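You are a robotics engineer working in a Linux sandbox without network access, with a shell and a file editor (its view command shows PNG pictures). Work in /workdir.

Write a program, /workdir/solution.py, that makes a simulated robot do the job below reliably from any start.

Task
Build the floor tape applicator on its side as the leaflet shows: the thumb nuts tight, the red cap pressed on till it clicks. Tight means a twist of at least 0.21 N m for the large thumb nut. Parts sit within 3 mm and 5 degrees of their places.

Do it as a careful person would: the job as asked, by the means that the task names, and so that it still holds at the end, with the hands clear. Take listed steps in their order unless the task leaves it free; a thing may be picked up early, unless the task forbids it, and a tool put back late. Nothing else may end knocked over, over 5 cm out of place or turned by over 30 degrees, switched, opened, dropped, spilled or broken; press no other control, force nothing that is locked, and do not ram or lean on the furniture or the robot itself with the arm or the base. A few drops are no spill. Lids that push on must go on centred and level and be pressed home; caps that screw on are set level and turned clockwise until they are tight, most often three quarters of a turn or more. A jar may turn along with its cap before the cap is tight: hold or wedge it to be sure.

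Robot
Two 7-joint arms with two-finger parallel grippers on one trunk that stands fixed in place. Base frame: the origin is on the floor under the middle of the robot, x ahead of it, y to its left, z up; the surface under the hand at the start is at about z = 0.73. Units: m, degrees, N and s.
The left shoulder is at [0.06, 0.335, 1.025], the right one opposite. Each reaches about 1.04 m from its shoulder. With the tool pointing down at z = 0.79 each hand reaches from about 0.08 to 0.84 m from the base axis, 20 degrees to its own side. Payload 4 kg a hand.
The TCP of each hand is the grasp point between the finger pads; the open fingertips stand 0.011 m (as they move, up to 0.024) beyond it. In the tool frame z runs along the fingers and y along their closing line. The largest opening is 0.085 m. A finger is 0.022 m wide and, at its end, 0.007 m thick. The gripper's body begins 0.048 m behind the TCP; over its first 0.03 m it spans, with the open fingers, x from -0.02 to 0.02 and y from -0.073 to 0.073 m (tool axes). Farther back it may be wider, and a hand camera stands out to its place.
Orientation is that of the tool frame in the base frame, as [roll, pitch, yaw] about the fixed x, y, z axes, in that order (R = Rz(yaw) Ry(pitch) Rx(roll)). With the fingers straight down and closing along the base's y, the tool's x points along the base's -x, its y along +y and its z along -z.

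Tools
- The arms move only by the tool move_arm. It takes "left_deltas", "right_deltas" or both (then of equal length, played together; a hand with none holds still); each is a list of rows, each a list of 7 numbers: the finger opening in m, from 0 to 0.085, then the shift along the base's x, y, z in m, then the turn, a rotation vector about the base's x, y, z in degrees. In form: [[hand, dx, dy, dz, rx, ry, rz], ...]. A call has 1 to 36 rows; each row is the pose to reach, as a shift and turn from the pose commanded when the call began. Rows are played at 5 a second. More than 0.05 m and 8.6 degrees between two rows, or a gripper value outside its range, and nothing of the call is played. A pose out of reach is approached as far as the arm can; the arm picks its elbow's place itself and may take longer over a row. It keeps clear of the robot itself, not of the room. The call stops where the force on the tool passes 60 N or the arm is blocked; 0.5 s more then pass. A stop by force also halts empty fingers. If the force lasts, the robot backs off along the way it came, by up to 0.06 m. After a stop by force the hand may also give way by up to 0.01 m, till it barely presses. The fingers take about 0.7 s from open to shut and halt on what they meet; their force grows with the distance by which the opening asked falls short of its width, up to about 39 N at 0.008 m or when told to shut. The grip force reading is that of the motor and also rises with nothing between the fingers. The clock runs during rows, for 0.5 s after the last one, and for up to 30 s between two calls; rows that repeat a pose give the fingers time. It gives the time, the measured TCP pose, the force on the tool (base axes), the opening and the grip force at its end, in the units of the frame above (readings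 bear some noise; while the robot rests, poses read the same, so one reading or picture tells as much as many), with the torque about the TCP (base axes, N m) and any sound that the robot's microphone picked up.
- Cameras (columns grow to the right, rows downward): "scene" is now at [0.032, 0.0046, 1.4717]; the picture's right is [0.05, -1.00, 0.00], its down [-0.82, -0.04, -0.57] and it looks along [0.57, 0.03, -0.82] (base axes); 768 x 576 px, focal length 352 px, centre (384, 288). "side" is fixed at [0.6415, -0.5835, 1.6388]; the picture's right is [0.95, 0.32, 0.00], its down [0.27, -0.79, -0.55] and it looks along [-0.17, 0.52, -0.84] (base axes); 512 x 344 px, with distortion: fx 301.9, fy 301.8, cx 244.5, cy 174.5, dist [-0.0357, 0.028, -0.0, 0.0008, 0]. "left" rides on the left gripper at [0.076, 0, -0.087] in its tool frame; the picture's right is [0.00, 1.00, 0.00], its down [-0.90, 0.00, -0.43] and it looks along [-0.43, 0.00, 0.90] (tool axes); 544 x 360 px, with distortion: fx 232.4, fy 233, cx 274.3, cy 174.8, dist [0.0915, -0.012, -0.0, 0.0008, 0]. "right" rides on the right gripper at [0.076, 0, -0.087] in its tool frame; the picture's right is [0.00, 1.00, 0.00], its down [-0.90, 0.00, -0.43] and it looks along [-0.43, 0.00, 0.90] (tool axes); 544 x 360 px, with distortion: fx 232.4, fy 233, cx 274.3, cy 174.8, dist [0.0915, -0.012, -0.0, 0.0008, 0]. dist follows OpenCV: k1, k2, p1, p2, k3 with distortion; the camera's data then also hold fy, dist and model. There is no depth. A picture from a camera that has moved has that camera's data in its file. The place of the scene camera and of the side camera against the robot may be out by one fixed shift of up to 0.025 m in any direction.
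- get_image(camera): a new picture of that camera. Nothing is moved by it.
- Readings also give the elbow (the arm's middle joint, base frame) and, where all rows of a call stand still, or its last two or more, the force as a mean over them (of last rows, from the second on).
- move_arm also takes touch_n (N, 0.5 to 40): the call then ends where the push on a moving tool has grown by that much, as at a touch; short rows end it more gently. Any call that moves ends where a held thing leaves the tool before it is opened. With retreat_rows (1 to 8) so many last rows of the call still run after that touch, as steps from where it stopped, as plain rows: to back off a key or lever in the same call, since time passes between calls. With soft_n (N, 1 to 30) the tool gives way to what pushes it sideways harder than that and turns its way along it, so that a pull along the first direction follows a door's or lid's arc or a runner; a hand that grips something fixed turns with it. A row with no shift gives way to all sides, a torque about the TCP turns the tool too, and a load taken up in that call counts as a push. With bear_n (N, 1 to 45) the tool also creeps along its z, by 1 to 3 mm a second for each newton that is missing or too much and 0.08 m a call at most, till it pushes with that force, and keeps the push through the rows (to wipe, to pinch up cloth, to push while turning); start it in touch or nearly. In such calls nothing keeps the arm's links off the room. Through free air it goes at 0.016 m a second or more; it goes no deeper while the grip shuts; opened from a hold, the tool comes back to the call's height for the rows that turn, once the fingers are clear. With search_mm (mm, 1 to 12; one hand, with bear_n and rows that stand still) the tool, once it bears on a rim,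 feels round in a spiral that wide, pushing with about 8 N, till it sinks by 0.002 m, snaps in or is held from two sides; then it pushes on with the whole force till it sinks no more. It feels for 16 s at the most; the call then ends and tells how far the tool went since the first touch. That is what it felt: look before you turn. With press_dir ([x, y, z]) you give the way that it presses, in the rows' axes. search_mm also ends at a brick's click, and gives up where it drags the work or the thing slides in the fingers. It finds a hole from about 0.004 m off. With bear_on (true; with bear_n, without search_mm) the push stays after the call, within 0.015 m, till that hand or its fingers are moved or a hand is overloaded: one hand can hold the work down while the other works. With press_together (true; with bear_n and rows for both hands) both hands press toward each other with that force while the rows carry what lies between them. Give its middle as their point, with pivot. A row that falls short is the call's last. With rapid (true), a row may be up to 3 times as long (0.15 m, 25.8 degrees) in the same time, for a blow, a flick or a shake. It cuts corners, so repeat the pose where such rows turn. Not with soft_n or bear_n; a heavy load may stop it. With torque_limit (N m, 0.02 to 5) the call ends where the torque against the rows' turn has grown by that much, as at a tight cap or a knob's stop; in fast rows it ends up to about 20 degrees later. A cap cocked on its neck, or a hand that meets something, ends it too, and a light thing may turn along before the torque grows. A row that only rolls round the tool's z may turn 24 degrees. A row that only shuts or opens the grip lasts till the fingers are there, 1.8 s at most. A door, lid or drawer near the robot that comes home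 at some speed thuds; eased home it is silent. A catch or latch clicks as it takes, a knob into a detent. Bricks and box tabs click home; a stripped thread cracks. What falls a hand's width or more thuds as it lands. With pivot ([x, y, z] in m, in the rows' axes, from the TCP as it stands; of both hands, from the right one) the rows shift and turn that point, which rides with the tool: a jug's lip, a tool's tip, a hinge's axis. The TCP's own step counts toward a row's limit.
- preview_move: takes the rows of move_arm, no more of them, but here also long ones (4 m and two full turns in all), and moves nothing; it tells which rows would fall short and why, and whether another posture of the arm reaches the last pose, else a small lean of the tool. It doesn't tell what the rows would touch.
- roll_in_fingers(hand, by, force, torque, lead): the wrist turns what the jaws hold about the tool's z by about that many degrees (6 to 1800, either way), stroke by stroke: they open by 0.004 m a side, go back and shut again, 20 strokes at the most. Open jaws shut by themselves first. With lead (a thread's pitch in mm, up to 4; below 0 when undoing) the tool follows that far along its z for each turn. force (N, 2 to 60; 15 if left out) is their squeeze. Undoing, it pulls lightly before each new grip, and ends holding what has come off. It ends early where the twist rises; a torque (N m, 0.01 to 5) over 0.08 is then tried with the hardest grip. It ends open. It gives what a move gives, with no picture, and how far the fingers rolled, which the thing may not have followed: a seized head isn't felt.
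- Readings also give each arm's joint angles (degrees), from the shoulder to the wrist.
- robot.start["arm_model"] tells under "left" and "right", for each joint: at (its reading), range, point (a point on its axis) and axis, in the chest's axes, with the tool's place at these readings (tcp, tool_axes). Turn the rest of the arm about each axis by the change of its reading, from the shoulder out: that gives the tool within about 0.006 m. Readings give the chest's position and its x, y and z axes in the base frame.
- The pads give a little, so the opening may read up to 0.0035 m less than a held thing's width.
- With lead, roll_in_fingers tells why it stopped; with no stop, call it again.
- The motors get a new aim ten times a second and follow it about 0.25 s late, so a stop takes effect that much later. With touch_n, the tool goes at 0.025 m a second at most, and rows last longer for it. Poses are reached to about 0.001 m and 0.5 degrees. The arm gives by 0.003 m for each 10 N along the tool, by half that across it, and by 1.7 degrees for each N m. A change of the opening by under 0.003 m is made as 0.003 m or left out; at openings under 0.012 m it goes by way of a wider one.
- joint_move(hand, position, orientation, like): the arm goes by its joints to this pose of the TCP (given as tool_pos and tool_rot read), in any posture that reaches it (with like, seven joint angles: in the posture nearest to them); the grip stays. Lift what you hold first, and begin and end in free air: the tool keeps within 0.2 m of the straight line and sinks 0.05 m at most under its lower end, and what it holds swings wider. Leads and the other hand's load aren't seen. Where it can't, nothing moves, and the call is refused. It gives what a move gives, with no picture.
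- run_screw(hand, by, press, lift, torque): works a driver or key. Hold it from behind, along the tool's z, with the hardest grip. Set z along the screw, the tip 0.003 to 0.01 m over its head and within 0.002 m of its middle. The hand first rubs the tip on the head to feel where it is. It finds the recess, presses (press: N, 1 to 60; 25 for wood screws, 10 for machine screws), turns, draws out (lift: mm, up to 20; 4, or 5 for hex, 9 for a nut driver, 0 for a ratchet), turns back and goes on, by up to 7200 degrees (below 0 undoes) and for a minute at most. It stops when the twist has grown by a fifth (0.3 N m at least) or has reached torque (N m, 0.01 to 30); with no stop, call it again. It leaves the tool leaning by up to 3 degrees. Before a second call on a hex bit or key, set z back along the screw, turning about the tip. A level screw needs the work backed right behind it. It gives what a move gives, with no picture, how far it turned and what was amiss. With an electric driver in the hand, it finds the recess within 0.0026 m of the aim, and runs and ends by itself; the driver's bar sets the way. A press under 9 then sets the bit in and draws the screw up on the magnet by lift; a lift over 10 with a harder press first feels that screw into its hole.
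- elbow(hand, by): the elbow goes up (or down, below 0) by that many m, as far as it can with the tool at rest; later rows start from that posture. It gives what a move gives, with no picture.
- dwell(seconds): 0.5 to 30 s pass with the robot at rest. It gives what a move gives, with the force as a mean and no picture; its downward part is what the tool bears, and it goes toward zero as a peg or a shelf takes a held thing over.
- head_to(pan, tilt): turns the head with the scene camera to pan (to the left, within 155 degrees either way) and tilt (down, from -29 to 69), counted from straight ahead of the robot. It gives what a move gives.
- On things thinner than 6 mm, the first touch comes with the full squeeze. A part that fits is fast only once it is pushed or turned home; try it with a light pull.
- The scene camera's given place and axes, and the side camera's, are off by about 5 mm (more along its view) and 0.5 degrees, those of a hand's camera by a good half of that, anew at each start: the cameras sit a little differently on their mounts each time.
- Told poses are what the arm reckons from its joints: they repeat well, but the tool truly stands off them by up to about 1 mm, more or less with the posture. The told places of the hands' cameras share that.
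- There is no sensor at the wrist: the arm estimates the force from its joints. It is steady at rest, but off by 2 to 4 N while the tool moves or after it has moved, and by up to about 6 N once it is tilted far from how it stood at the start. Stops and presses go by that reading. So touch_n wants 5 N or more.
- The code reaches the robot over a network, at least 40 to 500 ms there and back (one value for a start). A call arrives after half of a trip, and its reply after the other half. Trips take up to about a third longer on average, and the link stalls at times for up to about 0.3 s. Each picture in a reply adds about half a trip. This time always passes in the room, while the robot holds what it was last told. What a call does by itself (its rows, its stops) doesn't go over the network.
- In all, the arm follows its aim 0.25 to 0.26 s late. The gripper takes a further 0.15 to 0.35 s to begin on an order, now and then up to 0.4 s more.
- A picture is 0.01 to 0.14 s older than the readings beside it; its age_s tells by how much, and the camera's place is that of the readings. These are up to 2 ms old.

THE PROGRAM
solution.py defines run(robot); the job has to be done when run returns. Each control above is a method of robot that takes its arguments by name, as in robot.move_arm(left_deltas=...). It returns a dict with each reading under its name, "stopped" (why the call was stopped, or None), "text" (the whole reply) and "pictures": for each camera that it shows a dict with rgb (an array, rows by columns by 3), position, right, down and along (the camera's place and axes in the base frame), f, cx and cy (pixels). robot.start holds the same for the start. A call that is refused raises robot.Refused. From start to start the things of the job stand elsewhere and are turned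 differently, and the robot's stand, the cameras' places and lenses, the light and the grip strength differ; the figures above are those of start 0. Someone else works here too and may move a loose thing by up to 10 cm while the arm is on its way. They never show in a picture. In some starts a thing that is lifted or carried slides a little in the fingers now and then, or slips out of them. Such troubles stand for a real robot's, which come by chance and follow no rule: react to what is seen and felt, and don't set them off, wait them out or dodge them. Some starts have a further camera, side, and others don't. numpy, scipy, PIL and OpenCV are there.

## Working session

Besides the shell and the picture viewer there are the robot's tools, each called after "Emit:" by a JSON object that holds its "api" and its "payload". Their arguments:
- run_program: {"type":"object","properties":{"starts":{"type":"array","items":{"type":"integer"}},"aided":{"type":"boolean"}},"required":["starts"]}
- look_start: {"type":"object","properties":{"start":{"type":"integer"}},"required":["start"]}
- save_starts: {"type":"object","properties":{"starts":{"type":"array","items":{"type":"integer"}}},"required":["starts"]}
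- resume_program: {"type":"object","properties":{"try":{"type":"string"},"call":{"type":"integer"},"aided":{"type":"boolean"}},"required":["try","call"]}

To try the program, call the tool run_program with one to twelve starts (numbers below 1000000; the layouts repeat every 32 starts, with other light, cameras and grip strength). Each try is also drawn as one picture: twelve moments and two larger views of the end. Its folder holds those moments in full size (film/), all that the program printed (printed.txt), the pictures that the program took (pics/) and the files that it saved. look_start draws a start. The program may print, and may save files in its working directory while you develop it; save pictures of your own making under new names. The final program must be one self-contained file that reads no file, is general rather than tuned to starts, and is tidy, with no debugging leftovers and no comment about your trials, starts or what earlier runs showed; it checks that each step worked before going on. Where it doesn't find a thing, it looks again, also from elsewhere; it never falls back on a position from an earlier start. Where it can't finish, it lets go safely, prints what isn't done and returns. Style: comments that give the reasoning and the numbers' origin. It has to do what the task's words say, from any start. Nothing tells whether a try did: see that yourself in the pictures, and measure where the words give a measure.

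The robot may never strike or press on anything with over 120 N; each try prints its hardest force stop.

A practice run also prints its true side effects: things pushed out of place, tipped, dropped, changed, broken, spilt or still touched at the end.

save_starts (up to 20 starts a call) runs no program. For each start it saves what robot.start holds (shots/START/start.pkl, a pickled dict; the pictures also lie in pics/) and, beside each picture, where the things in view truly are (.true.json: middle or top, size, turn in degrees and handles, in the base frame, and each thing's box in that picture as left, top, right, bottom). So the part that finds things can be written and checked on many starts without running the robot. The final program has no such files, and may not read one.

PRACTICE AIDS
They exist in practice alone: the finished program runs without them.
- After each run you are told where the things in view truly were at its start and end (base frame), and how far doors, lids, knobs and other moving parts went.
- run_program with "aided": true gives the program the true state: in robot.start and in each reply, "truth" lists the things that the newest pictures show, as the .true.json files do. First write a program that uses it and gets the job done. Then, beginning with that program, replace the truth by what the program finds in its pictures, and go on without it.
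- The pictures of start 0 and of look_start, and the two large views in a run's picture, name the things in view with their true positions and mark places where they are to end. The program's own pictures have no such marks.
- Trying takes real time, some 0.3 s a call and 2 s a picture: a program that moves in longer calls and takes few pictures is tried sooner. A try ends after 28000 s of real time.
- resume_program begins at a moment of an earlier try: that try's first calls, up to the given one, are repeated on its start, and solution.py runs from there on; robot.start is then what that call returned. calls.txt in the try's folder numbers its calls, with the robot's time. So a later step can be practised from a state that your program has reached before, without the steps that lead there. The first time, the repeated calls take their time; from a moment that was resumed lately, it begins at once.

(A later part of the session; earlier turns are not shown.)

```bash
cd /workdir && cat src/e_bench.py
```

```text
# ----------------------------------------------------------------------------------------------------------------------
# What is on the table
# ----------------------------------------------------------------------------------------------------------------------

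MAT_THICKNESS = 0.010
LEAFLET_HEIGHT, LEAFLET_LEAN = 300, 30  # an A3 sheet, in mm, that leans back by so many degrees
WALL_ROOM = 0.15  # the hand's camera sweeps 0.1 m round the fingers
SUPPORTS = {WASHER: 0.008, FRAME: 0.008, HANDLE: 0.0}  # how far the supports that these are laid out on raise them
HANDLE_SAG = 11  # without its support the handle tips till the end of its grip is on the floor
# The tilts at which a part can come to rest: upright, on its side, upside down. Large and plain ones come first, so
# that they are accounted for when the small ones are looked for.
RESTS = {FRAME: (0,), TAPE: (0, 90), HUB: (0, 75, 155, 180), PRESSURE: (0, 90), HANDLE: (0, 90),
         DISC: (0, 155, 180), WHEEL: (0, 90), GUIDE: (0, 90), CAP: (0, 90, 180), WASHER: (0,), NUT: (0, 90),
         SPACER: (0, 90)}
LEDGES = (0.012, 0.03, 0.05, 0.07, 0.094)  # heights at which a fallen part may lie on the rig
FOUND = 0.75  # parts score 0.85 to 1.9, stray shadows and edges about 0.6
ALIKE_BOTH_WAYS_UP = (TAPE, PRESSURE, HANDLE, WHEEL, GUIDE, NUT, WASHER, SPACER)


def find_base(views, cells):
    """The base frame, on a mat at the cells' height: of the two orange frames, the one with a lug at L."""
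    model, top = Body(BASE, cells[0, 0]), cells + BASE.height * UP
    image = overhead(views, "orange", top)
    for base, score in match_plan(image, cells, model, "orange", range(0, 360, 3), 8):
        lug = length(top - base.point(np.append(STUDS["L"][:2], 12) * MM)) < 0.008
        if score > 0.33 and lug.any() and image[lug].mean() > 0.5:
            return base
    return None


def largest_patch(mask, cells):
    labels = ndimage.label(ndimage.binary_opening(mask, iterations=3))[0]
    return cells[labels == 1 + np.bincount(labels.ravel(), minlength=2)[1:].argmax()]


def rectangle_round(points):
    centre, size, angle = cv2.minAreaRect(np.float32(points[:, :2]))
    return np.append(centre, 0), spin(angle), (np.array(size) + CELL) / 2


def beyond(rectangle, points):
    """How far points lie outside a rectangle; below zero inside it."""
    centre, axes, half = rectangle
    return (abs((points - centre) @ axes)[..., :2] - half).max(-1)


class Bench:
    """The mat, the leaflet, the rig (the base frame with the parts that are on it) and the loose parts."""

    def __init__(self, base):
        self.base, self.mounted, self.loose = base, [], []
        self.mat_z = base.p[2]
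        self.mat = self.table = self.bare = None
        self.leaflet, self.doubted = [], []

    def studs(self):
        return [Body(shape, self.base.p, self.base.R) for shape in STUD_SHAPES.values()]

    def rig(self):
        return [self.base, *self.studs(), *map(self.base.carry, self.mounted)]

    def bodies(self, but=None):
        return self.rig() + self.leaflet + [body for body in self.loose if body is not but]

    def learn_mat_colour(self, views):
        """The mat's colour in a camera: the median over the ground round the base frame, most of which is bare."""
        ground = cells_round(at_height(self.base.middle, self.mat_z), (0.1, 0.2))[::3, ::3]
        views[0].camera.mat = np.median(np.vstack([
            sample(view.tint, view.project(ground))[sample(view.unexplained(self.rig()), view.project(ground)) > 0]
            for view in views]), 0)

    def whole_table(self):
        return cells_round(at_height(self.base.middle, self.mat_z), (0.36, 0.66))

    def map_table(self, views):
        """Finds the outlines of the mat and the table, the bare places on the mat, and the leaflet."""
        cells = self.whole_table()
        bare = overhead(views, "mat", cells) > 0.5
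        self.mat = rectangle_round(largest_patch(bare, cells))
        self.bare = cells, bare
        cells = cells - MAT_THICKNESS * UP
        off_mat = beyond(self.mat, cells)
        self.table = rectangle_round(largest_patch((overhead(views, "wood", cells) > 0.4) | (off_mat < 0.01), cells))
        # The leaflet is the large white patch behind the rig. Seen from the front, that patch begins at its foot: the
        # side of its outline that shows the most length toward the robot.
        white = (overhead(views, "white", cells) > 0.5) & (off_mat > -0.06) & (cells[..., 0] > self.base.middle[0])
        patch = largest_patch(ndimage.binary_closing(white, iterations=2), cells)
        if len(patch) * CELL ** 2 > 0.008:
            corners = cv2.approxPolyDP(cv2.convexHull(np.float32(patch[:, :2])), 0.004, True)[:, 0]
            sides = np.roll(corners, -1, 0) - corners
            i = sides[:, 1].argmin()
            half = length(sides[i]) / 2 / MM + 8
            sheet = Shape("leaflet", solid("white", 1, 0, LEAFLET_HEIGHT, (0, -half), (0, half)), step=10)
            self.leaflet = [Body(sheet, at_height(corners[i] + sides[i] / 2, cells[0, 0, 2]),
                                 spin(heading(sides[i]) + 90) @ turn([0, LEAFLET_LEAN, 0]))]

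    def add_bare_places(self):
        """Counts the mat under the loose parts as bare, unless they are laid out on pegs or supports, which stay."""
        cells, bare = self.bare
        for body in self.loose:
            if body.shape not in (FRAME, HANDLE, GUIDE, PRESSURE, WASHER):
                under = length((cells - body.middle)[..., :2]) < body.shape.reach + 0.01
                bare |= under & (beyond(self.mat, cells) < 0)

    def floor(self, points, margin=0.0):
        return self.mat_z - MAT_THICKNESS * (beyond(self.mat, points) > margin)

    def off_wall(self, points):
        """How far points are from the wall, which runs along the table's left edge."""
        centre, axes, half = self.table
        return centre[1] + abs(axes[1, :2]) @ half - points[..., 1]

    def within_work(self, points):
        """Whether a part can be at these points: on the table, neither behind the leaflet nor at its very foot, and
        not among the other people's things along the wall."""
        clear = (beyond(self.table, points) < -0.005) & (self.off_wall(points) > WALL_ROOM)
        for sheet in self.leaflet:
            q = (points - sheet.p) @ sheet.R
            clear &= (q[..., 0] < -0.008) | (abs(q[..., 1]) > sheet.shape.solids[0].b[1] + 0.02)
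        return clear

    def settled(self, body, supported=False):
        """The body as it comes to rest at its place: level, or tipped over the mat's edge where that lowers it most."""
        lift = SUPPORTS[body.shape] if supported else 0.0

        def rested(body):
            points = body.point(body.shape.rims[:, :3])
            return body.moved((lift + (self.floor(points) - points[:, 2]).max()) * UP)

        tilt = angle_between(body.axis, UP)
        rests = np.abs(RESTS[body.shape] + (180,) * (body.shape in ALIKE_BOTH_WAYS_UP))
        rest = rests[abs(rests - tilt).argmin()]
        body = body.moved(0, turn(unit(np.cross(UP, body.axis)) * (rest - tilt)))
        if body.shape is CAP and rest == 180:
            lift += CAP_HEIGHT * MM - CAP.height
        if body.shape is HANDLE:
            along = body.R[:, 0]
            sag = 90 + HANDLE_SAG * (rest != 90 and not supported) - angle_between(along, UP)
            body = body.moved(0, turn(unit(np.cross(UP, along)) * sag))
        if not 0 < beyond(self.mat, body.middle) < body.shape.reach:
            return rested(body)
        edge = np.cross(UP, unit(beyond(self.mat, body.middle + MM * EYE) - beyond(self.mat, body.middle)))
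        return min((rested(body.moved(0, turn(edge * angle))) for angle in range(0, 42, 2)), key=lambda b: b.middle[2])

    def sunk(self, body, shift=0):
        """The share of a body's skin that lies within other things or under the floor, and so can't be there."""
        skin = body.shape.skin
        points = body.point(skin[:, :3] - MM * skin[:, 3:6]) + shift
        within = points[:, 2] < self.floor(points)
        for other in self.bodies(but=body):
            if length(other.middle - body.middle - shift) < other.shape.reach + body.shape.reach:
                local = other.local(points)
                within |= inside(other.shape.solids, local) & ~inside(TAPE.solids[1:] * (other.shape is TAPE), local)
        return within.mean()

    @staticmethod
    def best_views(views, body, others, count=4):
        """The views that show most of the body, from near and through the middle of the lens, with their masks."""
        def worth(view):
            shown = sample(view.free, view.project(body.point(body.shape.rims[:, :3])), cv2.INTER_NEAREST).mean()
            return (shown > 0.4) * shown ** 2 / length(view.p - body.middle)

        views = [view for view in sorted(views, key=worth, reverse=True)[:count] if worth(view) > 0]
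        return views, [view.unexplained(others, body) for view in views]

    def in_sight(self, body, views, others):
        """The largest share of a body that any view shows clear of the others."""
        points = body.point(body.shape.skin[:, :3])
        return max([0.0] + [sample(mask, view.project(points), cv2.INTER_NEAREST).mean()
                            for view, mask in zip(*self.best_views(views, body, others))])

    def measure(self, body, views, others):
        """Fits a loose part to the views. Returns it with a score from 0 to 2, for its colours and its edges."""
        views, masks = self.best_views(views, body, others)
        if not views:
            return body, 0.0
        # Shadows beside a dark part can look more like it than a slightly missed guess, so several guesses are tried.
        steps = np.arange(-1, 1.01, 1 / round(2.4 + 60 * body.shape.reach)) * (0.006 + 0.15 * body.shape.reach)
        shifts = grid(steps, steps, [0.0]).reshape(-1, 3)
        scores = (likeness(views, masks, body, shifts) - length(shifts)).reshape(len(steps), -1)
        peaks = np.flatnonzero((scores == ndimage.maximum_filter(scores, 3)) & (scores > scores.max() - 0.12))
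        guesses = list(shifts[peaks[np.argsort(-scores.flat[peaks])[:2]]])
        guesses += [np.zeros(3)] * int(length(np.array(guesses)).min() > 0.002)
        others = [other for other in others if length(other.middle - body.middle) < 0.12 + other.shape.reach]
        twist = 5 * (body.shape in (HANDLE, FRAME))
        # One picture can't tell whether a small part lies on the mat, on the table or on a support.
        leap = 0.011 if len(views) > 1 or twist else 0.004
        fits = []
        for guess in map(body.moved, guesses):
            if body.shape is CAP:
                guess = cap_as_seen(fit(views, guess, (5, 5, 0, 0, 0, 0), others=others)[0], views, others)
            # Height and tilt are what pictures from above tell least well, so a plain rest on the floor is preferred.
            free, edges = fit(views, guess, (5, 5, 4, 8, 8, twist), others=others, axes=guess.R)
            fits.append((free, edges - 0.15))
            for supported in {False, body.shape in SUPPORTS}:
                rest = self.settled(free if twist else guess, supported)
                if abs(rest.middle[2] - guess.middle[2]) < leap and self.sunk(rest) < 0.04:
                    yaw = 8 * (twist or abs(rest.axis[2]) < 0.95)
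                    fits.append(fit(views, rest, (5, 5, 0, 0, 0, yaw), others=others))
        return max(((body, edges + likeness(views, masks, body)[0]) for body, edges in fits), key=lambda f: f[1])

    def guesses(self, shape, views, cells, others, lift):
        """The part in each of its rests, so far above the floor, where the colours within the cells suggest it."""
        for tilt in RESTS[shape]:
            colour = "white" if shape is WHEEL and tilt == 0 else shape.solids[0].colour
            model = Body(shape, np.zeros(3), turn([tilt, 0, 0]))
            model = model.moved((self.mat_z + lift - model.surface()[:, 2].min()) * UP)
            height = model.point(shape.skin[:, :3])[model.lit(colour), 2].mean() - self.mat_z
            top = cells + UP * (self.floor(cells) + height - cells[..., 2])[..., None]
            yaws = range(0, 360, 3 if shape is FRAME else 15 if shape is HANDLE or tilt % 180 else 360)
            places = match_plan(overhead(views, colour, top, others, model), cells, model, colour, yaws, 12)
            for guess in [body for body, score in places if score > max(0.12, 0.5 * places[0][1])
                          and self.within_work(at_height(body.middle, self.mat_z))][:4]:
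                for flip in (0, 180)[:1 + (shape in (HANDLE, HUB, DISC) and len(yaws) > 1)]:
                    yield guess.moved(0, spin(flip))

    def tumbled(self, body, views, others):
        """Shifts and turns a guess, in ever smaller steps, to where its colours agree best with the views."""
        ways = [*EYE, *-EYE] if body.shape in (HANDLE, FRAME) else None
        for angle in np.array([24, 24, 24, 16, 16, 8, 8, 4]) / (1 + 2 * (body.shape is FRAME)):
            shown, masks = self.best_views(views, body, others)
            shifts = grid(*[[0, -1, 1]] * 3).reshape(-1, 3) * (MM + body.shape.reach * angle / 120)
            trials = [body] + [body.moved(0, turn(angle * way)) for way in ways or (*body.R.T[:2], *-body.R.T[:2])]
            scores = np.array([likeness(shown, masks, trial, shifts) for trial in trials]).ravel()
            trials = [trial.moved(shift) for trial in trials for shift in shifts]
            body = trials[max([0, *np.argsort(-scores)[:10]], key=lambda i: scores[i] - self.sunk(trials[i]))]
        return body

    def find(self, shape, views, cells, others, fallen=False):
        """The best match for a part within the cells, other than the known bodies, and its score.

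        One that has fallen may also lie at any tilt, on the rig or against it.
        """
        def rough(body):
            return likeness(*self.best_views(views, body, others), body)[0] - self.sunk(body)

        def doubt(body):
            # Shadows and the table's edges match a lying shape, or a sliver of one, all too easily. A fit may be up
            # to 5 mm too low without being wrong, and nothing floats 15 mm over what is known to lie under it.
            return (0.1 * (abs(body.axis[2]) < 0.7) + 0.8 * ramp(self.in_sight(body, views, others), 0.5, 0.1)
                    + 2 * self.sunk(body, 0.005 * UP) + 0.5 * (self.sunk(body, -0.015 * UP) == 0))

        guesses = [self.settled(guess, shape in SUPPORTS)
                   for guess in self.guesses(shape, views, cells, others, SUPPORTS.get(shape, 0))]
        if fallen:
            round_rig = cells_round(self.base.middle, 0.16 + shape.reach)
            aloft = [guess for lift in LEDGES for guess in self.guesses(shape, views, round_rig, others, lift)]
            guesses += [self.tumbled(guess, views, others) for guess in sorted(guesses + aloft, key=rough)[-6:]]
        fits = [self.measure(guess, views, others) for guess in guesses]
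        return max([(None, 0.0)] + [(body, score - doubt(body)) for body, score in fits], key=lambda f: f[1])

    def refresh(self, views, near, reach):
        """Measures the loose parts within reach of a point anew. One that isn't where it was is looked for within the
        10 cm that it may have been moved, and forgotten if it isn't there either."""
        gone = []
        for body in [body for body in self.loose if length(body.middle - near) < reach + body.shape.reach]:
            others = self.bodies(but=body)
            if self.in_sight(body, views, others) > 0.5:
                self.loose.remove(body)
                again, score = self.measure(body, views, others)
                (self.loose if score > FOUND else gone).append(again if score > FOUND else body)
        for body in sorted(gone, key=lambda body: list(RESTS).index(body.shape)):
            self.add_found(body.shape, views, cells_round(body.middle, 0.12 + body.shape.reach))

    def add_found(self, shape, views, cells, fallen=False):
        body, score = self.find(shape, views, cells, self.bodies() + self.doubted, fallen)
        if score > FOUND:
            self.loose.append(body)
        return score > FOUND

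    def track(self, views, others=()):
        """Measures the rig anew: it stands loose on the mat and may have been nudged or moved."""
        others = [*others, *(body for body in self.loose if length(body.middle - self.base.middle) < 0.25)]
        # Only parts that sit without play and show clear edges are measured with the base frame.
        riders = [body for body in self.mounted if body.shape not in (TAPE, HANDLE, NUT, CAP, SPACER)]
        others += self.studs() + [self.base.carry(body) for body in self.mounted if body not in riders]
        base = Body(BASE, at_height(self.base.p, self.mat_z), self.base.R)
        base, score = fit(views, base, (4, 4, 0.3, 0, 0, 2), (6, 3, 1.5), others, riders=riders)
        if score < 0.45:  # in its true place it scores 0.5 to 0.95
            top = base.carry(next((body for body in riders if body.shape is FRAME), Body(BASE, np.zeros(3))))
            cells = cells_round(top.middle + top.shape.height / 2 * UP, 0.25)
            image = overhead(views, "orange", cells, [body for body in self.loose if body.shape is FRAME])
            guess = match_plan(image, cells, top, "orange", range(-45, 46, 2))[0][0]
            anew = fit(views, Body(BASE, at_height(guess.p, self.mat_z), guess.R), (6, 6, 0.3, 0, 0, 3), (8, 5, 3, 1.5),
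                       riders=riders)
            base, score = max((base, score), anew, key=lambda result: result[1])
        if score < (0.3 if length(base.middle - self.base.middle) < 0.003 else 0.4):
            raise Trouble("the base frame can't be made out")
        self.base = base
        return score
```

```bash
cd /workdir && cat src/f_plan.py
```

```text
# ----------------------------------------------------------------------------------------------------------------------
# Choosing a grip
# ----------------------------------------------------------------------------------------------------------------------

# In mm and the part's axes: the point midway between the pads, how far the fingertips reach past it, the width there,
# the heights between which the pads find hold, the height that the fingers must keep above, the hand's yaw, the play
# between each open finger and the part (four times what the pictures may err by), what it costs to choose this grip,
# and by how much all this is rolled about the part's x.
Grip = namedtuple("Grip", "point depth width low high ledge yaw play cost roll", defaults=(-999, 0, 6, 0, 0))
GRIPS = {
    DISC: [Grip((0, 0, 13), 7, 21, 4, 20, 5.5)],
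    GUIDE: [Grip((0, 0, 61), 12, 22, 0, 74), Grip((0, 0, 37), 12, 22, 0, 74, cost=2)],
    WHEEL: [Grip((0, 0, 8), 6, 58, 3, 13)],
    TAPE: [Grip((0, 46, 42), 6, 19.7, 0, 50)],  # by its wall, as the roll is wider than the hand opens
    SPACER: [Grip((0, 0, 31), 10, 18, 0, 42), Grip((0, 0, 38), 6, 18, 0, 42, cost=2)],
    HUB: [Grip((0, 0, 42), 6, 22.6, 34, 49, 35.5)],
    PRESSURE: [Grip((0, 0, 52), 11, 50, 11, 63)],
    # Best as near its weight as the flats allow, and with its grip out of the camera's way.
    HANDLE: [Grip((x, 0, 61), 12, 28, 0, 74, yaw=yaw, cost=cost + yaw / 120)
             for x, cost in ((25, 0), (5, 2)) for yaw in (0, 180)],
    # Between the rollers and between the sticks that it lies on; failing that, on the other two bars.
    FRAME: [Grip((u, v, 4), 8, 28.4, 0, 8, yaw=yaw + back, cost=cost) for back in (0, 180) for u, v, yaw, cost in
            ((62, -1.4, -1.3, 0), (50, 97.1, -2.7, 0), (-5, 50, 95.7, 3), (137.5, 45.5, -49.4, 3))],
    WASHER: [Grip((0, 0, 1), 4, 21.5, 0, 2)],
    NUT: [Grip((0, 0, 8), 6, 29, 2, 14)],
    CAP: [Grip((0, 0, 8), 6, 20, 0, 13.7)]}
# Grips only for a toppled part: the handle from end to end of its block or by its grip, the hub round its drum.
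RIGHTING_GRIPS = {HANDLE: [Grip((16, 0, 68.5), 7, 60, 54, 74, yaw=yaw, cost=1) for yaw in (90, 270)]
                  + [Grip((x, 0, 37), 10, 32.6, 27, 47, yaw=yaw, cost=x / 80, roll=roll)
                     for x in (68, 95) for yaw in (0, 180) for roll in (-90, 0, 90)],
                  HUB: [Grip((0, 0, 14), 8, 74, 0, 30, cost=1)]}
# Where room is short: by how much less the fingertips reach, the play that is left, and the cost.
MAKESHIFTS = ((0, 6, 0), (3, 6, 1.5), (0, 3, 1.5), (4, 3, 2.5), (8, 3, 3.5))
# The hand's pitch against the part. A right angle moves a part as it lies, and more turns one over that is on its head.
PITCHES = (0, -12, 12, -24, 24, -36, -48, -60, 36, -90, 90, 125, -140)
OVER_ALL = 0.135  # above the mat: clear of the longest stud with a nut on its end
# From how far above its place a part may be let go. A flat one has to slide down a stud that is longer than the
# fingers, while the cap and the nuts are to be set on the studs' ends.
SHORT_DROP, SLIDES = 0.012, {DISC: 0.042, WHEEL: 0.042, CAP: 0.003, NUT: 0.004}
# part: as the bench knows it; body: the same, turned to suit the hand; held: the part in tool axes.
Plan = namedtuple("Plan", "cost arm grip pitch part body held goal")
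Push = namedtuple("Push", "cost arm start end R drags")


def hand_for(body, held):
    """The hand's pose that brings the held part to where the body is."""
    R = body.R @ held.R.T
    return body.p - R @ held.p, R


def in_hand(body, p, R):
    return Body(body.shape, (body.p - p) @ R, R.T @ body.R)


def from_hand(held, p, R):
    return Body(held.shape, p + R @ held.p, R @ held.R)


def grip_axes(grip, pitch):
    return turn([grip.roll, 0, 0]) @ tool_axes(grip.yaw, pitch)


def grip_line(grip):
    """Points in the part's axes, midway between the places where the pads can find hold."""
    heights = np.linspace(grip.low, grip.high, 40) - grip.point[2]
    return (grip.point + heights[:, None] * turn([grip.roll, 0, 0])[:, 2]) * MM


def hand_corners(p, R, opening):
    corners = np.vstack([grid(*box.T).reshape(-1, 3) for box in gripper_boxes(opening)])
    return p + np.vstack([corners, corners * [1, -1, 1]]) @ R.T


def lowest_corner(R, opening):
    """From the TCP to the point midway between the pads' lowest corners, or between their ends if these are level."""
    return R @ [-0.011 * np.sign(round(R[2, 0], 1)), 0, fingertip(opening)]


def lookalikes(body, flips=True):
    """The body in all turns that make no difference to it, beginning with its y level."""
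    ways = [EYE, turn([180, 0, 0])][:1 + (flips and body.shape in ALIKE_BOTH_WAYS_UP)]
    level, yaws = heading(np.cross(UP, body.axis) @ body.R) - 90, range(0, 360, 15)
    if body.shape in (HANDLE, FRAME):
        level, yaws = 0, [0]
    bodies = [body.moved(0, body.R @ spin(level) @ way @ spin(yaw) @ body.R.T) for way in ways for yaw in yaws]
    return [body for body in bodies if len(ways) == 1 or body.axis[2] > -0.5]


def points_near(bodies, p, reach=0.3):
    points = np.vstack([np.zeros((0, 3))] + [body.surface() for body in bodies])
    return points[length((points - p)[:, :2]) < reach]


def along_pads(R):
    """The way up that keeps a part between the pads, as long as it takes to rise by 1."""
    way = UP - R[2, 1] * R[:, 1]
    return way / way[2]


class Planner:
    """Rates poses of the hand. Costs are about 1 for a thing worth avoiding and infinite for what can't be done."""

    def __init__(self, bench):
        self.bench = bench

    def floor_gap(self, p, R, width):
        corners = hand_corners(p, R, width)
        return (corners[:, 2] - self.bench.floor(corners, 0.003)).min()

    def ease(self, arm, p, R):
        """The cost of a pose to the arm. The hand keeps off the wall, the trunk and the other hand's resting place."""
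        strain, wrist = arm.strain(p, R), p - HAND * R[:, 2]
        other = arm.rest_pose()[0] * [1, -1, 1]
        if (strain > 1 or self.bench.off_wall(np.array([p, wrist])).min() < WALL_ROOM - 0.02 or length(wrist[:2]) < 0.17
                or min(length((p - other)[:2]), length((wrist - other)[:2])) < 0.25):
            return np.inf
        # A pose within 80 mm and 22 degrees of one that the arm fell short of is better left alone.
        missed = sum(length((p - q)[:2]) < 0.08 and (R * axes).sum() > 2.85 for q, axes in arm.missed)
        return 2 * strain ** 2 + 0.5 * strain + 3 * missed

    @staticmethod
    def room(points, p, R, opening):
        """The cost of what stands near the hand on its way down. The pictures may err by 1.5 mm."""
        points = points[length(nearest_on(points, p, p - HAND * R[:, 2]) - points) < 0.13]
        gap = 1.0
        for height in (0, 0.015, 0.035, 0.06, 0.085):
            points = points[points[:, 2] > p[2] + height - 0.045]
            gap = min(gap, clearance(points, p + height * along_pads(R), R, opening))
            if gap < 0.0015:
                return np.inf
        return 2 * ramp(gap, 0.014, 0.0015) ** 2

    @staticmethod
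    def tried(p, R, refused):
        """The cost of a pose for being like those that have failed."""
        return sum(1.5 * ramp(abs(R[:, 1] @ axes[:, 1]), 0.7, 0.95) for q, axes in refused if length(q - p) < 0.03)

    def lies_flat(self, part):
        """Whether this is a washer on the floor or on the rig, where the fingertips can't reach past it."""
        return part.shape is WASHER and abs(part.axis[2]) > 0.97 and (
            part.middle[2] - self.bench.floor(part.middle) < 0.005 or self.bench.sunk(part, -0.004 * UP) > 0.2)

    def hold(self, part, grip, pitch, flat=False):
        """The part in tool axes for this grip, with the hand raised off the floor, and the cost of a shallow hold."""
        width, R = grip.width * MM, part.R @ grip_axes(grip, pitch)
        p = part.point(np.array(grip.point) * MM) - (fingertip(width) - grip.depth * MM) * R[:, 2]
        if flat:
            # The pads' ends are too blunt for a flat washer. Their corners take it, with the hand pitched by half a
            # right angle and the corners under its middle.
            p = part.middle - MM * UP - lowest_corner(R, width)
            return in_hand(part, p, R), 10 * abs(abs(R[2, 0]) - 0.72) if 0.55 < abs(R[2, 0]) < 0.88 else np.inf

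        def under_ledge():
            return max(0, grip.ledge * MM - part.local(hand_corners(p, R, width))[:, 2].min())

        p = p + under_ledge() * part.axis
        p = p + max(0, 0.0015 - self.floor_gap(p, R, width)) * along_pads(R)
        line = (part.point(grip_line(grip)) - p) @ R
        height = grip.high - grip.low
        touching = height * ((abs(line[:, 0]) < 0.009) & (abs(line[:, 2] - fingertip(width) + 0.0185) < 0.0185)).mean()
        if touching < min(4, 0.6 * height) or under_ledge() > MM:
            return in_hand(part, p, R), np.inf
        return in_hand(part, p, R), 2 * ramp(touching, min(height, 11), 0)

    def taking(self, arm, part, grip, pitch, points, refused, limit):
        """The cheapest way to take the part at this pitch: (cost, the part as turned for it, the part in tool axes)."""
        best, flat = (limit, None, None), self.lies_flat(part)
        points = points[points[:, 2] > part.middle[2] + 0.002] if flat else points
        for body in lookalikes(part):
            R = body.R @ grip_axes(grip, pitch)
            if R[2, 2] > -0.3 or abs(R[2, 1]) > 0.65:
                continue
            held, cost = self.hold(body, grip, pitch, flat)
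            p = hand_for(body, held)[0]
            cost += 3 * abs(R[2, 1]) + 3 * ramp(R[2, 2], -0.65, -0.3) + abs(arm.unwound(p, R) - arm.yaw) / 1000
            cost += self.tried(p, R, refused)
            cost += self.ease(arm, p, R) if cost < best[0] else 0
            if cost < best[0]:
                cost += self.room(points, p, R, (grip.width + 2 * grip.play) * MM)
                best = min(best, (cost, body, held), key=lambda way: way[0])
        return best

    def release_height(self, goal, held, width):
        """How far above the goal the hand has to let go: the stud must keep off the palm, the fingertips off what lies
        under the part."""
        stack = [body for body in self.bench.rig() if self.under(body, goal)]
        points, (p, R), height = points_near(stack, goal.p, 0.12), hand_for(goal, held), 0.0
        while height < 0.06:
            gap = min(self.floor_gap(p + height * UP, R, width), *(clearance(points, p + height * UP, R, opening)
                                                                   for opening in (width, width + 0.008)))
            if gap > 0.0008:
                break
            height += 0.0015 - gap
        return height

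    @staticmethod
    def under(body, goal):
        return body.shape in (BASE, FRAME) or length((body.middle - goal.p)[:2]) < 0.003

    def placing(self, arm, held, width, goals, part=None):
        """The cheapest of the goals for a part that is held so: (cost, goal). Goals come with costs of their own."""
        best = (np.inf, None)
        for own, place in goals:
            points = points_near([body for body in self.bench.bodies(but=part) if not self.under(body, place)], place.p)
            inward = unit(at_height(self.bench.base.middle - place.p, 0))
            for goal in lookalikes(place, flips=False):
                p, R = hand_for(goal, held)
                if R[2, 2] > -0.3 or abs(R[2, 1]) > 0.3:
                    continue
                # With the camera toward the rig's middle, the picture shows most of it.
                cost = own + 0.15 * (1 - R[:, 0] @ inward) + abs(arm.unwound(p, R) - arm.yaw) / 1000
                stud = goal.p[2] - self.bench.mat_z > 0.011 and abs(goal.axis[2]) > 0.99
                over = p + stud * (self.bench.mat_z + OVER_ALL - goal.p[2]) * UP
                cost += max(self.ease(arm, p, R), self.ease(arm, over, R))
                if cost < best[0]:
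                    drop = self.release_height(goal, held, width)
                    cost += self.room(points, p + drop * UP, R, width + 0.008)
                    most = SLIDES.get(goal.shape, SHORT_DROP) if stud else SHORT_DROP
                    best = min(best, (np.inf if drop > most else cost + drop / 0.08, goal), key=lambda way: way[0])
        return best

    def plan(self, arms, parts, goals, refused, limit=np.inf, more_grips=()):
        """The cheapest way for one of the arms to bring one of the parts to one of the goals."""
        best = Plan(limit, *[None] * 7)
        points = {part: points_near(self.bench.bodies(but=part), part.middle) for part in parts}
        for (less, play, extra), pitch, part, arm in product(MAKESHIFTS, PITCHES, parts, arms):
            for grip in (*GRIPS[part.shape], *more_grips) if part.shape is not TAPE or not pitch else ():
                grip = grip._replace(depth=grip.depth - less, play=play)
                cost = extra + grip.cost + min(abs(pitch), 180 - abs(pitch)) % 90 / 40
                cost += 0.2 * arm.parked + 0.3 * length(part.middle - arm.shoulder)
                if cost > best.cost:
                    continue
                take, body, held = self.taking(arm, part, grip, pitch, points[part], refused, best.cost - cost)
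                if body:
                    place, goal = self.placing(arm, held, grip.width * MM, goals, part)
                    if cost + take + place < best.cost:
                        best = Plan(cost + take + place, arm, grip, pitch, part, body, held, goal)
        return best if best.arm else None

    def shifts_to_room(self, part, points):
        """The straight ways along the floor that give a part more room, with costs that fall with that room."""
        bench, own, plan, sunk = self.bench, part.surface()[::5], cKDTree(points[:, :2]), self.bench.sunk(part)

        def room(shift):
            gaps = np.minimum(plan.query((own + shift)[:, :2])[0], 0.07)
            return gaps.min() + gaps.mean()

        for angle in range(0, 360, 20):
            for far in np.arange(0.01, 0.095, 0.01):
                shift = far * spin(angle)[:, 0]
                if not bench.within_work(part.middle + 1.5 * shift) or bench.sunk(part, shift) > sunk + 0.02:
                    break
                if far > 0.015 and room(shift) > room(0):
                    yield 10 - 70 * room(shift) + 10 * far, shift

    def pushing(self, arms, part, refused):
        """For a part that can't be gripped: the best way to slide it toward more room with the shut fingers.

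        They push it from behind or, where they can't get behind it, bear on its top and roll or drag it.
        """
        own, points = part.surface(), points_near(self.bench.bodies(but=part), part.middle, 0.4)
        low, top = own[:, 2].min(), own[:, 2].max()
        manners = [False, True], [0, -25, 25, -45], [0, 90, 180, 270]
        if part.shape is WASHER:  # the fingers' rounded backs would ride over it, so their narrow sides have to push
            manners = [False], [0], [0, 180]
        best = Push(np.inf, *[None] * 5)
        for cost, shift in sorted(self.shifts_to_room(part, points), key=lambda way: way[0]):
            for drags, pitch, yaw in product(*manners):
                R = tool_axes(heading(shift) + yaw, pitch)
                start = at_height(part.middle, low + min(0.004, (top - low) / 2)) - lowest_corner(R, 0)
                ease, arm = min(((self.ease(arm, start, R), arm) for arm in arms), key=lambda pair: pair[0])
                total = cost + ease + abs(pitch) / 40 + 3 * drags + self.tried(start, R, refused)
                if total < best.cost:
                    while clearance(own, start, R, 0) < (0 if drags else 0.003):
                        start = start + MM * (UP if drags else -unit(shift))
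                    total += max(self.room(points, start + share * shift, R, 0) for share in np.linspace(0, 1, 5))
                    best = min(best, Push(total, arm, start, start + shift, R, drags), key=lambda push: push.cost)
        return best if best.arm else None

    def retaking(self, arms, lying, part):
        """The cost of taking the part up again to stand it, once it is laid down so."""
        points = points_near(self.bench.bodies(but=part), lying.middle)
        grips = GRIPS[part.shape] + RIGHTING_GRIPS.get(part.shape, [])
        return min(self.taking(arm, lying, grip, pitch, points, [], np.inf)[0]
                   for arm, pitch, grip in product(arms, (-48, -60), grips) if not grip.roll)

    def spare_places(self, arms, shape, part=None):
        """Goals on bare mat near the rig, where a part can be stood up or left for the other hand.

        One that is on its head, or lies awkwardly, can be put there on its side first, with its top toward the robot.
        """
        bench, (cells, bare) = self.bench, self.bench.bare

        def index(points):
            steps = np.round((points - cells[0, 0])[..., :2] / CELL).astype(int)
            return tuple(np.moveaxis(np.clip(steps, 0, np.array(bare.shape) - 1), -1, 0))

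        empty = np.ones(bare.shape, bool)
        empty[index(points_near(bench.bodies(but=part), bench.base.middle, 0.7))] = False
        # The bare patches look 10 mm smaller than they are, as things hide the ground round them.
        free = np.minimum(ndimage.distance_transform_edt(bare) * CELL + 0.01,
                          ndimage.distance_transform_edt(empty) * CELL)
        ways = [spin(yaw) for yaw in range(0, 360, 360 if shape not in (HANDLE, FRAME) else 45)]
        if part is not None and part.axis[2] < 0.7 and shape not in (DISC, FRAME, WASHER):
            lying = turn([0, 90, 0]) @ spin(90 * np.sign(part.R[2, 1]))
            ways += [spin(yaw) @ lying for yaw in range(90, 271, 45)]
        spots, goals = cells[::8, ::8].reshape(-1, 3), []
        far = length((spots - bench.base.middle)[:, :2])
        for R in ways:
            skin = (shape.skin[::1 + len(shape.skin) // 150, :3] - shape.middle) @ R.T
            room = free[index(spots[:, None] + skin)].min(1)
            cost = np.where(room > 0.014, 2 * ramp(room, 0.07, 0.014) + 3 * far, np.inf)
            for _ in range(3):
                if np.isfinite(cost.min()):
                    spot = spots[cost.argmin()]
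                    goal = bench.settled(Body(shape, spot - R @ shape.middle, R))
                    later = 4 + self.retaking(arms, goal, part) if R[2, 2] < 0.5 else 0
                    goals.append((later + ramp(room[cost.argmin()], 0.04, 0.014), goal))
                    cost[length(spots - spot) < 0.1] = np.inf
        return [(own, goal) for own, goal in goals if np.isfinite(own)]
```

```bash
cd /workdir && cat dev.py rl.py t48.py t50.py nutlog.py; python3 nutlog.py 032_start52 | cut -c1-250
```

```text
# ---- dev hooks ----
import pickle, time as _t
np.set_printoptions(precision=1, suppress=True, linewidth=200)
_LOG = open('log.txt', 'w'); _SHOTS = []; _N = [0]
def dlog(*a): print(*a, file=_LOG, flush=True)
class _Robot:
    def __init__(s, r): s.r = r; s.start = r.start; s.Refused = r.Refused
    def __getattr__(s, name):
        def f(**k):
            r = getattr(s.r, name)(**k); _N[0] += 1
            if name == 'get_image':
                s.pic = r
                if k['camera'] == 'scene': _SHOTS.append(dict(n=_N[0], cam='scene', pic=r['pictures']['scene'], truth=r.get('truth')))
                return r
            h = k.get('hand') or ('left' if 'left_deltas' in k else 'right')
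            g = {a: b for a, b in k.items() if not a.endswith('deltas') and a not in ('hand', 'like', 'orientation', 'position')}
            extra = [l for l in r['text'].split('\n') if not l.startswith(('left', 'right', 'time', 'chest', 'head', 'stopped', 'hardest', 'stops so'))]
            dlog(f"[{_N[0]}] t{r['time']} {h[0]} {name[:4]}", np.array(r[h + '_tool_pos']) * 1e3, np.round(r[h + '_tool_rot']).astype(int), 'F', np.array(r[h + '_wrist_force']), 'Tz', r[h + '_wrist_torque'][2], 'g', round(r[h + '_finger_gap'] * 1e3, 1), r[h + '_grip_force'], 'J', np.round(r[h + '_joint angles']).astype(int)[[2, 6]], 'Ey', round(r[h + '_elbow'][1], 2), g or '', (r['stopped'] or '')[:70], extra or '')
            return r
        return f
_look = Arm.look
def _dlook(self):
    v = _look(self); r = self.robot.pic
    _SHOTS.append(dict(n=_N[0], cam=self.name, pic=r['pictures'][self.name], truth=r.get('truth'), hand=(self.p, self.R, float(self.read('finger_gap'))), mount=self.camera.mount.copy()))
    v.n = _N[0]; dlog(f'[{_N[0]}] look {self.name}')
    return v
Arm.look = _dlook
def _desc(b): return 'None' if b is None else f"{b.shape.name} {np.round(b.middle*1e3,1)} ax{np.round(b.axis,2).tolist()}"
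def _truth(name, p):
    T=[t for t in (_SHOTS and _SHOTS[-1]['truth'] or []) if name.split()[-1] in t['name']]
    if not T: return ''
    t=min(T,key=lambda t:length(np.array(t['centre'])-p)); return f"err {np.round((p-t['centre'])*1e3,1)} T{t['tilt']} y{t['yaw']}"
def _wrap(cls, name, after):
    f=getattr(cls,name)
    def g(self,*a,**k):
        t0=_t.process_time(); r=f(self,*a,**k); dlog('   #',name,after(self,a,r),f'({_t.process_time()-t0:.1f}s)'); return r
    setattr(cls,name,g)
def _note(**k): _SHOTS[-1].setdefault('notes',[]).append(k)
def _pack(b): return (b.shape.name,b.p,b.R)
_wrap(Bench,'add_found',lambda s,a,r:(a[0].name,r and (_note(held=_pack(s.loose[-1])),_desc(s.loose[-1]),_truth(a[0].name,s.loose[-1].middle))[1:] or _truth(a[0].name,np.zeros(3))))
def _tr(s,a,r):
    _note(track=[_pack(b) for b in s.rig()],others=[_pack(b) for b in (a[1] if len(a)>1 else [])])
    return f"{np.round(s.base.p*1e3,1)} {heading(s.base.R[:,0]):.2f} q{r:.2f} "+_truth('chassis',s.base.point([0.0737,0.0593,0.056]))
_wrap(Bench,'track',_tr)
def _mh(s,a,r):
    b=s.part_in_hand(); _note(held=_pack(b))
    T=[t for t in (_SHOTS[-1]['truth'] or []) if b.shape.name.split()[-1] in t['name']]
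    tv=T and np.round((min((np.array(t['centre']) for t in T),key=lambda c:length(c-b.middle))-s.arm.p)@s.arm.R*1e3-s._m0*1e3,0)
    return f"slid{tv} q{r:.2f} {np.round(s.held.p*1e3,1)} ax{np.round(s.held.axis,3).tolist()} "+_truth(b.shape.name,b.middle)
_wrap(Job,'measure_held',_mh)
_wrap(Job,'choose',lambda s,a,r:f"{_desc(r[0].part)} {r[0].arm.name} pitch {r[0].pitch} d{r[0].grip.depth} p{r[0].grip.play} cost {r[0].cost:.2f} direct {r[1]} "+_truth(r[0].part.shape.name,r[0].part.middle))
_wrap(Job,'take',lambda s,a,r:setattr(s,'_m0',s.held.middle) or f"held {np.round(s.held.p*1e3,1)} ax{np.round(s.held.axis,3).tolist()}")
_wrap(Job,'look_at_seat',lambda s,a,r:r[0] and (_note(held=_pack(s.bench.base.carry(r[0]))),r[1],np.round((r[0].p-seat_of(a[0]).p)*1e3,1),_truth(r[0].shape.name,s.bench.base.carry(r[0]).middle))[1:])
_wrap(Job,'on_stud',lambda s,a,r:round(r[1],2))
_wrap(Job,'twist_taken',lambda s,a,r:f'z{a[0]:.2f} ={r:.2f}')
_wrap(Job,'calibrate',lambda s,a,r:(np.round(s.bench.base.p*1e3,1),np.round(a[0].camera.mount*[1e3,1e3,1e3,57.3,57.3,57.3],1)))
_wrap(Planner,'pushing',lambda s,a,r:r and (round(r.cost,1),r.drags,np.round(r.start*1e3),np.round((r.end-r.start)*1e3),np.round(r.R[2],2)))
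_do=Job.do
def _ddo(self,n,step):
    dlog(f'=== {n} {step.shape.name} {step.stud} call {_N[0]} t{self.arm.reply["time"]}')
    _STATE[_N[0]]=dict(n=n,base=_pack(self.bench.base),mounted=[_pack(b) for b in self.bench.mounted],loose=[_pack(b) for b in self.bench.loose],mat_z=self.bench.mat_z,arm=self.arm.name,
        cams=[(a.camera.mount,a.camera.mat,a.p,a.R,a.yaw,a.opening,a.parked) for a in self.arms],geo=(self.bench.mat,self.bench.table,self.bench.bare if not _STATE else None),leaf=[(b.shape.solids[0].b[1],b.p,b.R) for b in self.bench.leaflet])
    _do(self,n,step)
    if n==globals().get('STOP_AFTER'): raise Lost('dev stop')
Job.do=_ddo; _STATE={}
_print=print
def print(*a,**k):
    _print(*a,**k)
    if 'file' not in k:
        dlog('!!!',*a)
        import sys, traceback
        e=sys.exc_info()[1]
        if e is not None and not isinstance(e,(Trouble,Lost)): dlog(traceback.format_exc())
_run = run
def run(robot):
    try: _run(_Robot(robot))
    finally:
        for i in range(0,len(_SHOTS),40): pickle.dump(_SHOTS[i:i+40], open(f'shots{i//40:02d}.pkl', 'wb'))
        pickle.dump(_STATE, open('state.pkl', 'wb'))
from lib import *
def restore(run,n):
    S=pickle.load(open(f'runs/{run}/state.pkl','rb')); st=[s for s in S.values() if s['n']==n][0]
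    SH={s.name:s for s in (BASE,*RESTS)}; un=lambda t: Body(SH[t[0]],t[1],t[2])
    b=Bench(un(st['base'])); b.mat_z=st['mat_z']; b.mounted=[un(t) for t in st['mounted']]; b.loose=[un(t) for t in st['loose']]
    b.mat,b.table=st['geo'][:2]; b.bare=[s['geo'][2] for s in S.values() if s['geo'][2] is not None][0]
    if b.bare[1].dtype!=bool:
        b.bare=(b.bare[0],b.bare[1]>0); L=b.loose; b.loose=[un(t) for t in list(S.values())[0]['loose']]; b.add_bare_places(); b.loose=L
    b.leaflet=[Body(Shape("leaflet", solid("white", 1, 0, LEAFLET_HEIGHT, (0, -h*1e3), (0, h*1e3)), step=10),p,R) for h,p,R in st['leaf']]
    cams={}
    for h,c in zip(('left','right'),st['cams']): cams[h]=Camera(); cams[h].mount,cams[h].mat=c[:2]
    D={d['n']:d for d in shots(run)}
    return b,(lambda k:(mkview(D[k],cams[D[k]['cam']]))),D
def tb(d,name): return [tbody(t) for t in d['truth'] if name in t['name']]
from rl import *
import sys
ims=[];lab=[]
for spec in sys.argv[1:]:
    run,ns=spec.split(':'); b,V,D=restore(run,4); seat=b.base.carry(seat_of(STEPS[4]))
    for n in map(int,ns.split(',')):
        v=V(n); size=v.pixel_size(seat.middle); uv=v.project(seat.middle)+grid(*[np.linspace(-0.035,0.035,200)/size]*2)
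        im=sample(v.rgb,uv).transpose(1,0,2); m=sample(v.colour('steel'),uv).T
        ims.append(np.vstack([im,np.dstack([m*255]*3)]).astype(np.uint8))
        rig=b.rig(); masks=[v.unexplained(b.studs())]
        body,e=fit([v],seat,(.5,.5,.5,0,0,0),others=rig); print(run,n,round(e,2),likeness([v],masks,body).round(2))
cv2.imwrite('v/a.png',np.hstack(ims)[...,::-1])
from rl import *
for run in sorted(glob.glob('runs/03[12]*')):
    run=run[5:]; b,V,D=restore(run,4); seat=b.base.carry(seat_of(STEPS[4])); rig=b.rig()
    import re
    L=open(f'runs/{run}/log.txt').read().split('\n'); n=-1; res={2:[],3:[],4:[],5:[]}; took=False
    for i,l in enumerate(L):
        if l.startswith('==='): n=int(l.split()[1])
        m=re.match(r'\[(\d+)\] look',l)
        if m and n in res and 'track' in L[i+1]+L[i+2] and (n in(3,5) or 'on_stud' in L[i+2]):
            v=V(int(m[1]))
            if b.in_sight(seat,[v],[])>0.8: res[n].append(round(float(fit([v],seat,(.5,.5,.5,0,0,0),others=rig)[1]),2))
    print(run,'absent',res[2],res[3],'present',res[4][:3],res[5])
import sys,re
for run in sys.argv[1:]:
    on=False; out=''
    for l in open(f'runs/{run}/log.txt'):
        if l.startswith('==='):
            on='nut' in l
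            if on: out+='\n'+run+l[3:20]+'\n'
        if not on: continue
        if l.startswith('!!!'): out+=' !!'+l[-14:-1]+'\n'
        if 'takes_twist' in l: out+='{'+re.search(r'64\(([-0-9.]+)\), (np\.)?(\w)',l).expand(r'z\1 \3')+'}\n'
        if 'twist_taken' in l: out+='{'+' '.join(l.split()[2:4])+'}\n'
        m=re.match(r'\[\d+\] t\S+ \w move \[(.*?)\] \[(.*?)\] F \[(.*?)\] Tz (\S+) g (\S+) (\S+)',l)
        if 'track' in l: yaw=l.split(']')[1].split()[0]
        if m:
            y=int(m[2].split()[2])
            if "'touch_n': 10" in l and float(m[5])>38: out+=f' |{float(yaw):.0f}|'; held=1
            elif 'torque_limit' in l: out+=f' >{y}{"S" if "stopped" in l else ""}({float(m[4])*100:.0f},g{m[5]}) '; last=1; continue
            elif float(m[6])>15 and globals().get('last'): out+=f'{float(m[4])*100:.0f} '; continue
            last=0
    print(out)

032_start52 14 thumb nut A c
 |-90| >-93(8,g29.9)  |-90| >117S(14,g29.2) 11 15 23 16 24 25 12 19 13 12 16 9 4 1 4 6 {z0.04 =0.00}
 >20S(12,g29.2) 13 14 21 24 22 22 14 17 19 17 14 14 11 16 11 15 12 2 2 7 5 5 -3 {z0.04 =0.00}
 >-77S(5,g29.2)  |-90| >-92(2,g29.7)  |-90| >-18S(26,g29.2) 28 23 18 12 7 14 11 18 18 7 -9 {z0.07 =0.00}
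 >-91(15,g29.2)  |-90| >-92(16,g29.9)  |-90| >-92(15,g29.7)  |-90| >134S(19,g29.2) 10 8 9 13 10 7 9 12 10 {z0.08 =0.00}
 >-94(1,g29.2)  |-90| >-92(0,g29.7)  |-90| >72S(-23,g29.7) 15 37 35 57 84 {z0.09 =0.44}

032_start52 15 thumb nut P c
 |-90| >-110(5,g29.9)  |-90| >82S(13,g29.7) 17 13 2 12 5 9 7 9 11 {z0.01 =0.00}
 >37S(11,g29.7) 14 26 30 31 26 25 27 28 29 30 20 24 17 13 10 7 5 7 11 -1 5 11 21 19 29 8 14 {z0.01 =0.27}
 >-104(21,g29.7)  |-90| >117S(26,g29.7) 29 23 25 19 19 17 13 3 17 15 17 19 26 20 16 13 16 17 14 6 7 3 5 -4 6 {z0.06 =0.00}
 >25S(1,g29.7) 13 15 20 19 27 21 25 18 16 24 27 28 19 18 15 9 -6 6 4 11 5 15 3 15 17 11 10 {z0.06 =0.18}
 >-106(8,g29.7)  |-90| >-110(4,g29.7)  |-90| >70S(29,g29.2) 28 25 15 19 18 14 14 12 23 19 23 23 17 21 12 11 17 16 24 24 23 9 12 11 1 9 12 {z0.06 =0.18}
 !! at 0.27 N m.
 !! P isn't home
 |-90| >-110(7,g29.7)  |-90| >-111(12,g29.2)  |-90| >84S(17,g29.9) 13 10 7 12 7 1 12 8 1 {z0.08 =0.00}
 >39S(9,g29.9) 20 16 12 22 20 17 13 20 31 18 20 18 19 11 -3 {z0.08 =0.00}
 >-106(6,g29.9)  |-90| >-44S(-25,g29.2) 28 26 69 66 {z0.10 =0.37}

032_start52 16 thumb nut H c
 |-90| >112S(13,g29.9) 24 30 27 31 35 34 30 23 15 29 31 25 15 19 19 20 23 30 23 27 22 21 8 8 2 6 12 {z0.13 =0.00}
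 >-89(20,g29.9)  |-89| >-97(9,g29.2)  |-89| >142S(0,g29.9) 0 6 9 4 8 16 18 15 18 {z0.10 =0.00}
 >72S(24,g29.9) 32 24 19 21 24 25 28 26 21 17 12 9 10 15 8 21 24 27 16 21 22 18 19 25 23 12 14 {z0.10 =0.16}
 >-88(23,g29.9)  |-89| >-97(20,g28.8)  |-89| >-98(30,g29.7)  |-89| >116S(5,g29.9) 19 15 23 19 15 26 19 15 10 {z0.13 =0.00}
 >88S(5,g29.9) 11 6 13 19 12 13 10 9 15 {z0.13 =0.00}
 >-89(33,g29.9)  |-89| >131S(18,g29.7) 11 16 10 14 11 11 26 24 17 {z0.14 =0.00}
 >35S(23,g29.7) 20 20 6 13 16 10 5 3 5 {z0.14 =0.00}
 >-17S(15,g29.7) 15 19 25 27 34 27 21 15 11 {z0.14 =0.00}
 >-94(6,g29.7)  |-89| >-97(23,g29.9)  |-89| >30S(-27,g28.8) 51 58 46 44 {z0.15 =0.35}
 !!tor is built.
```

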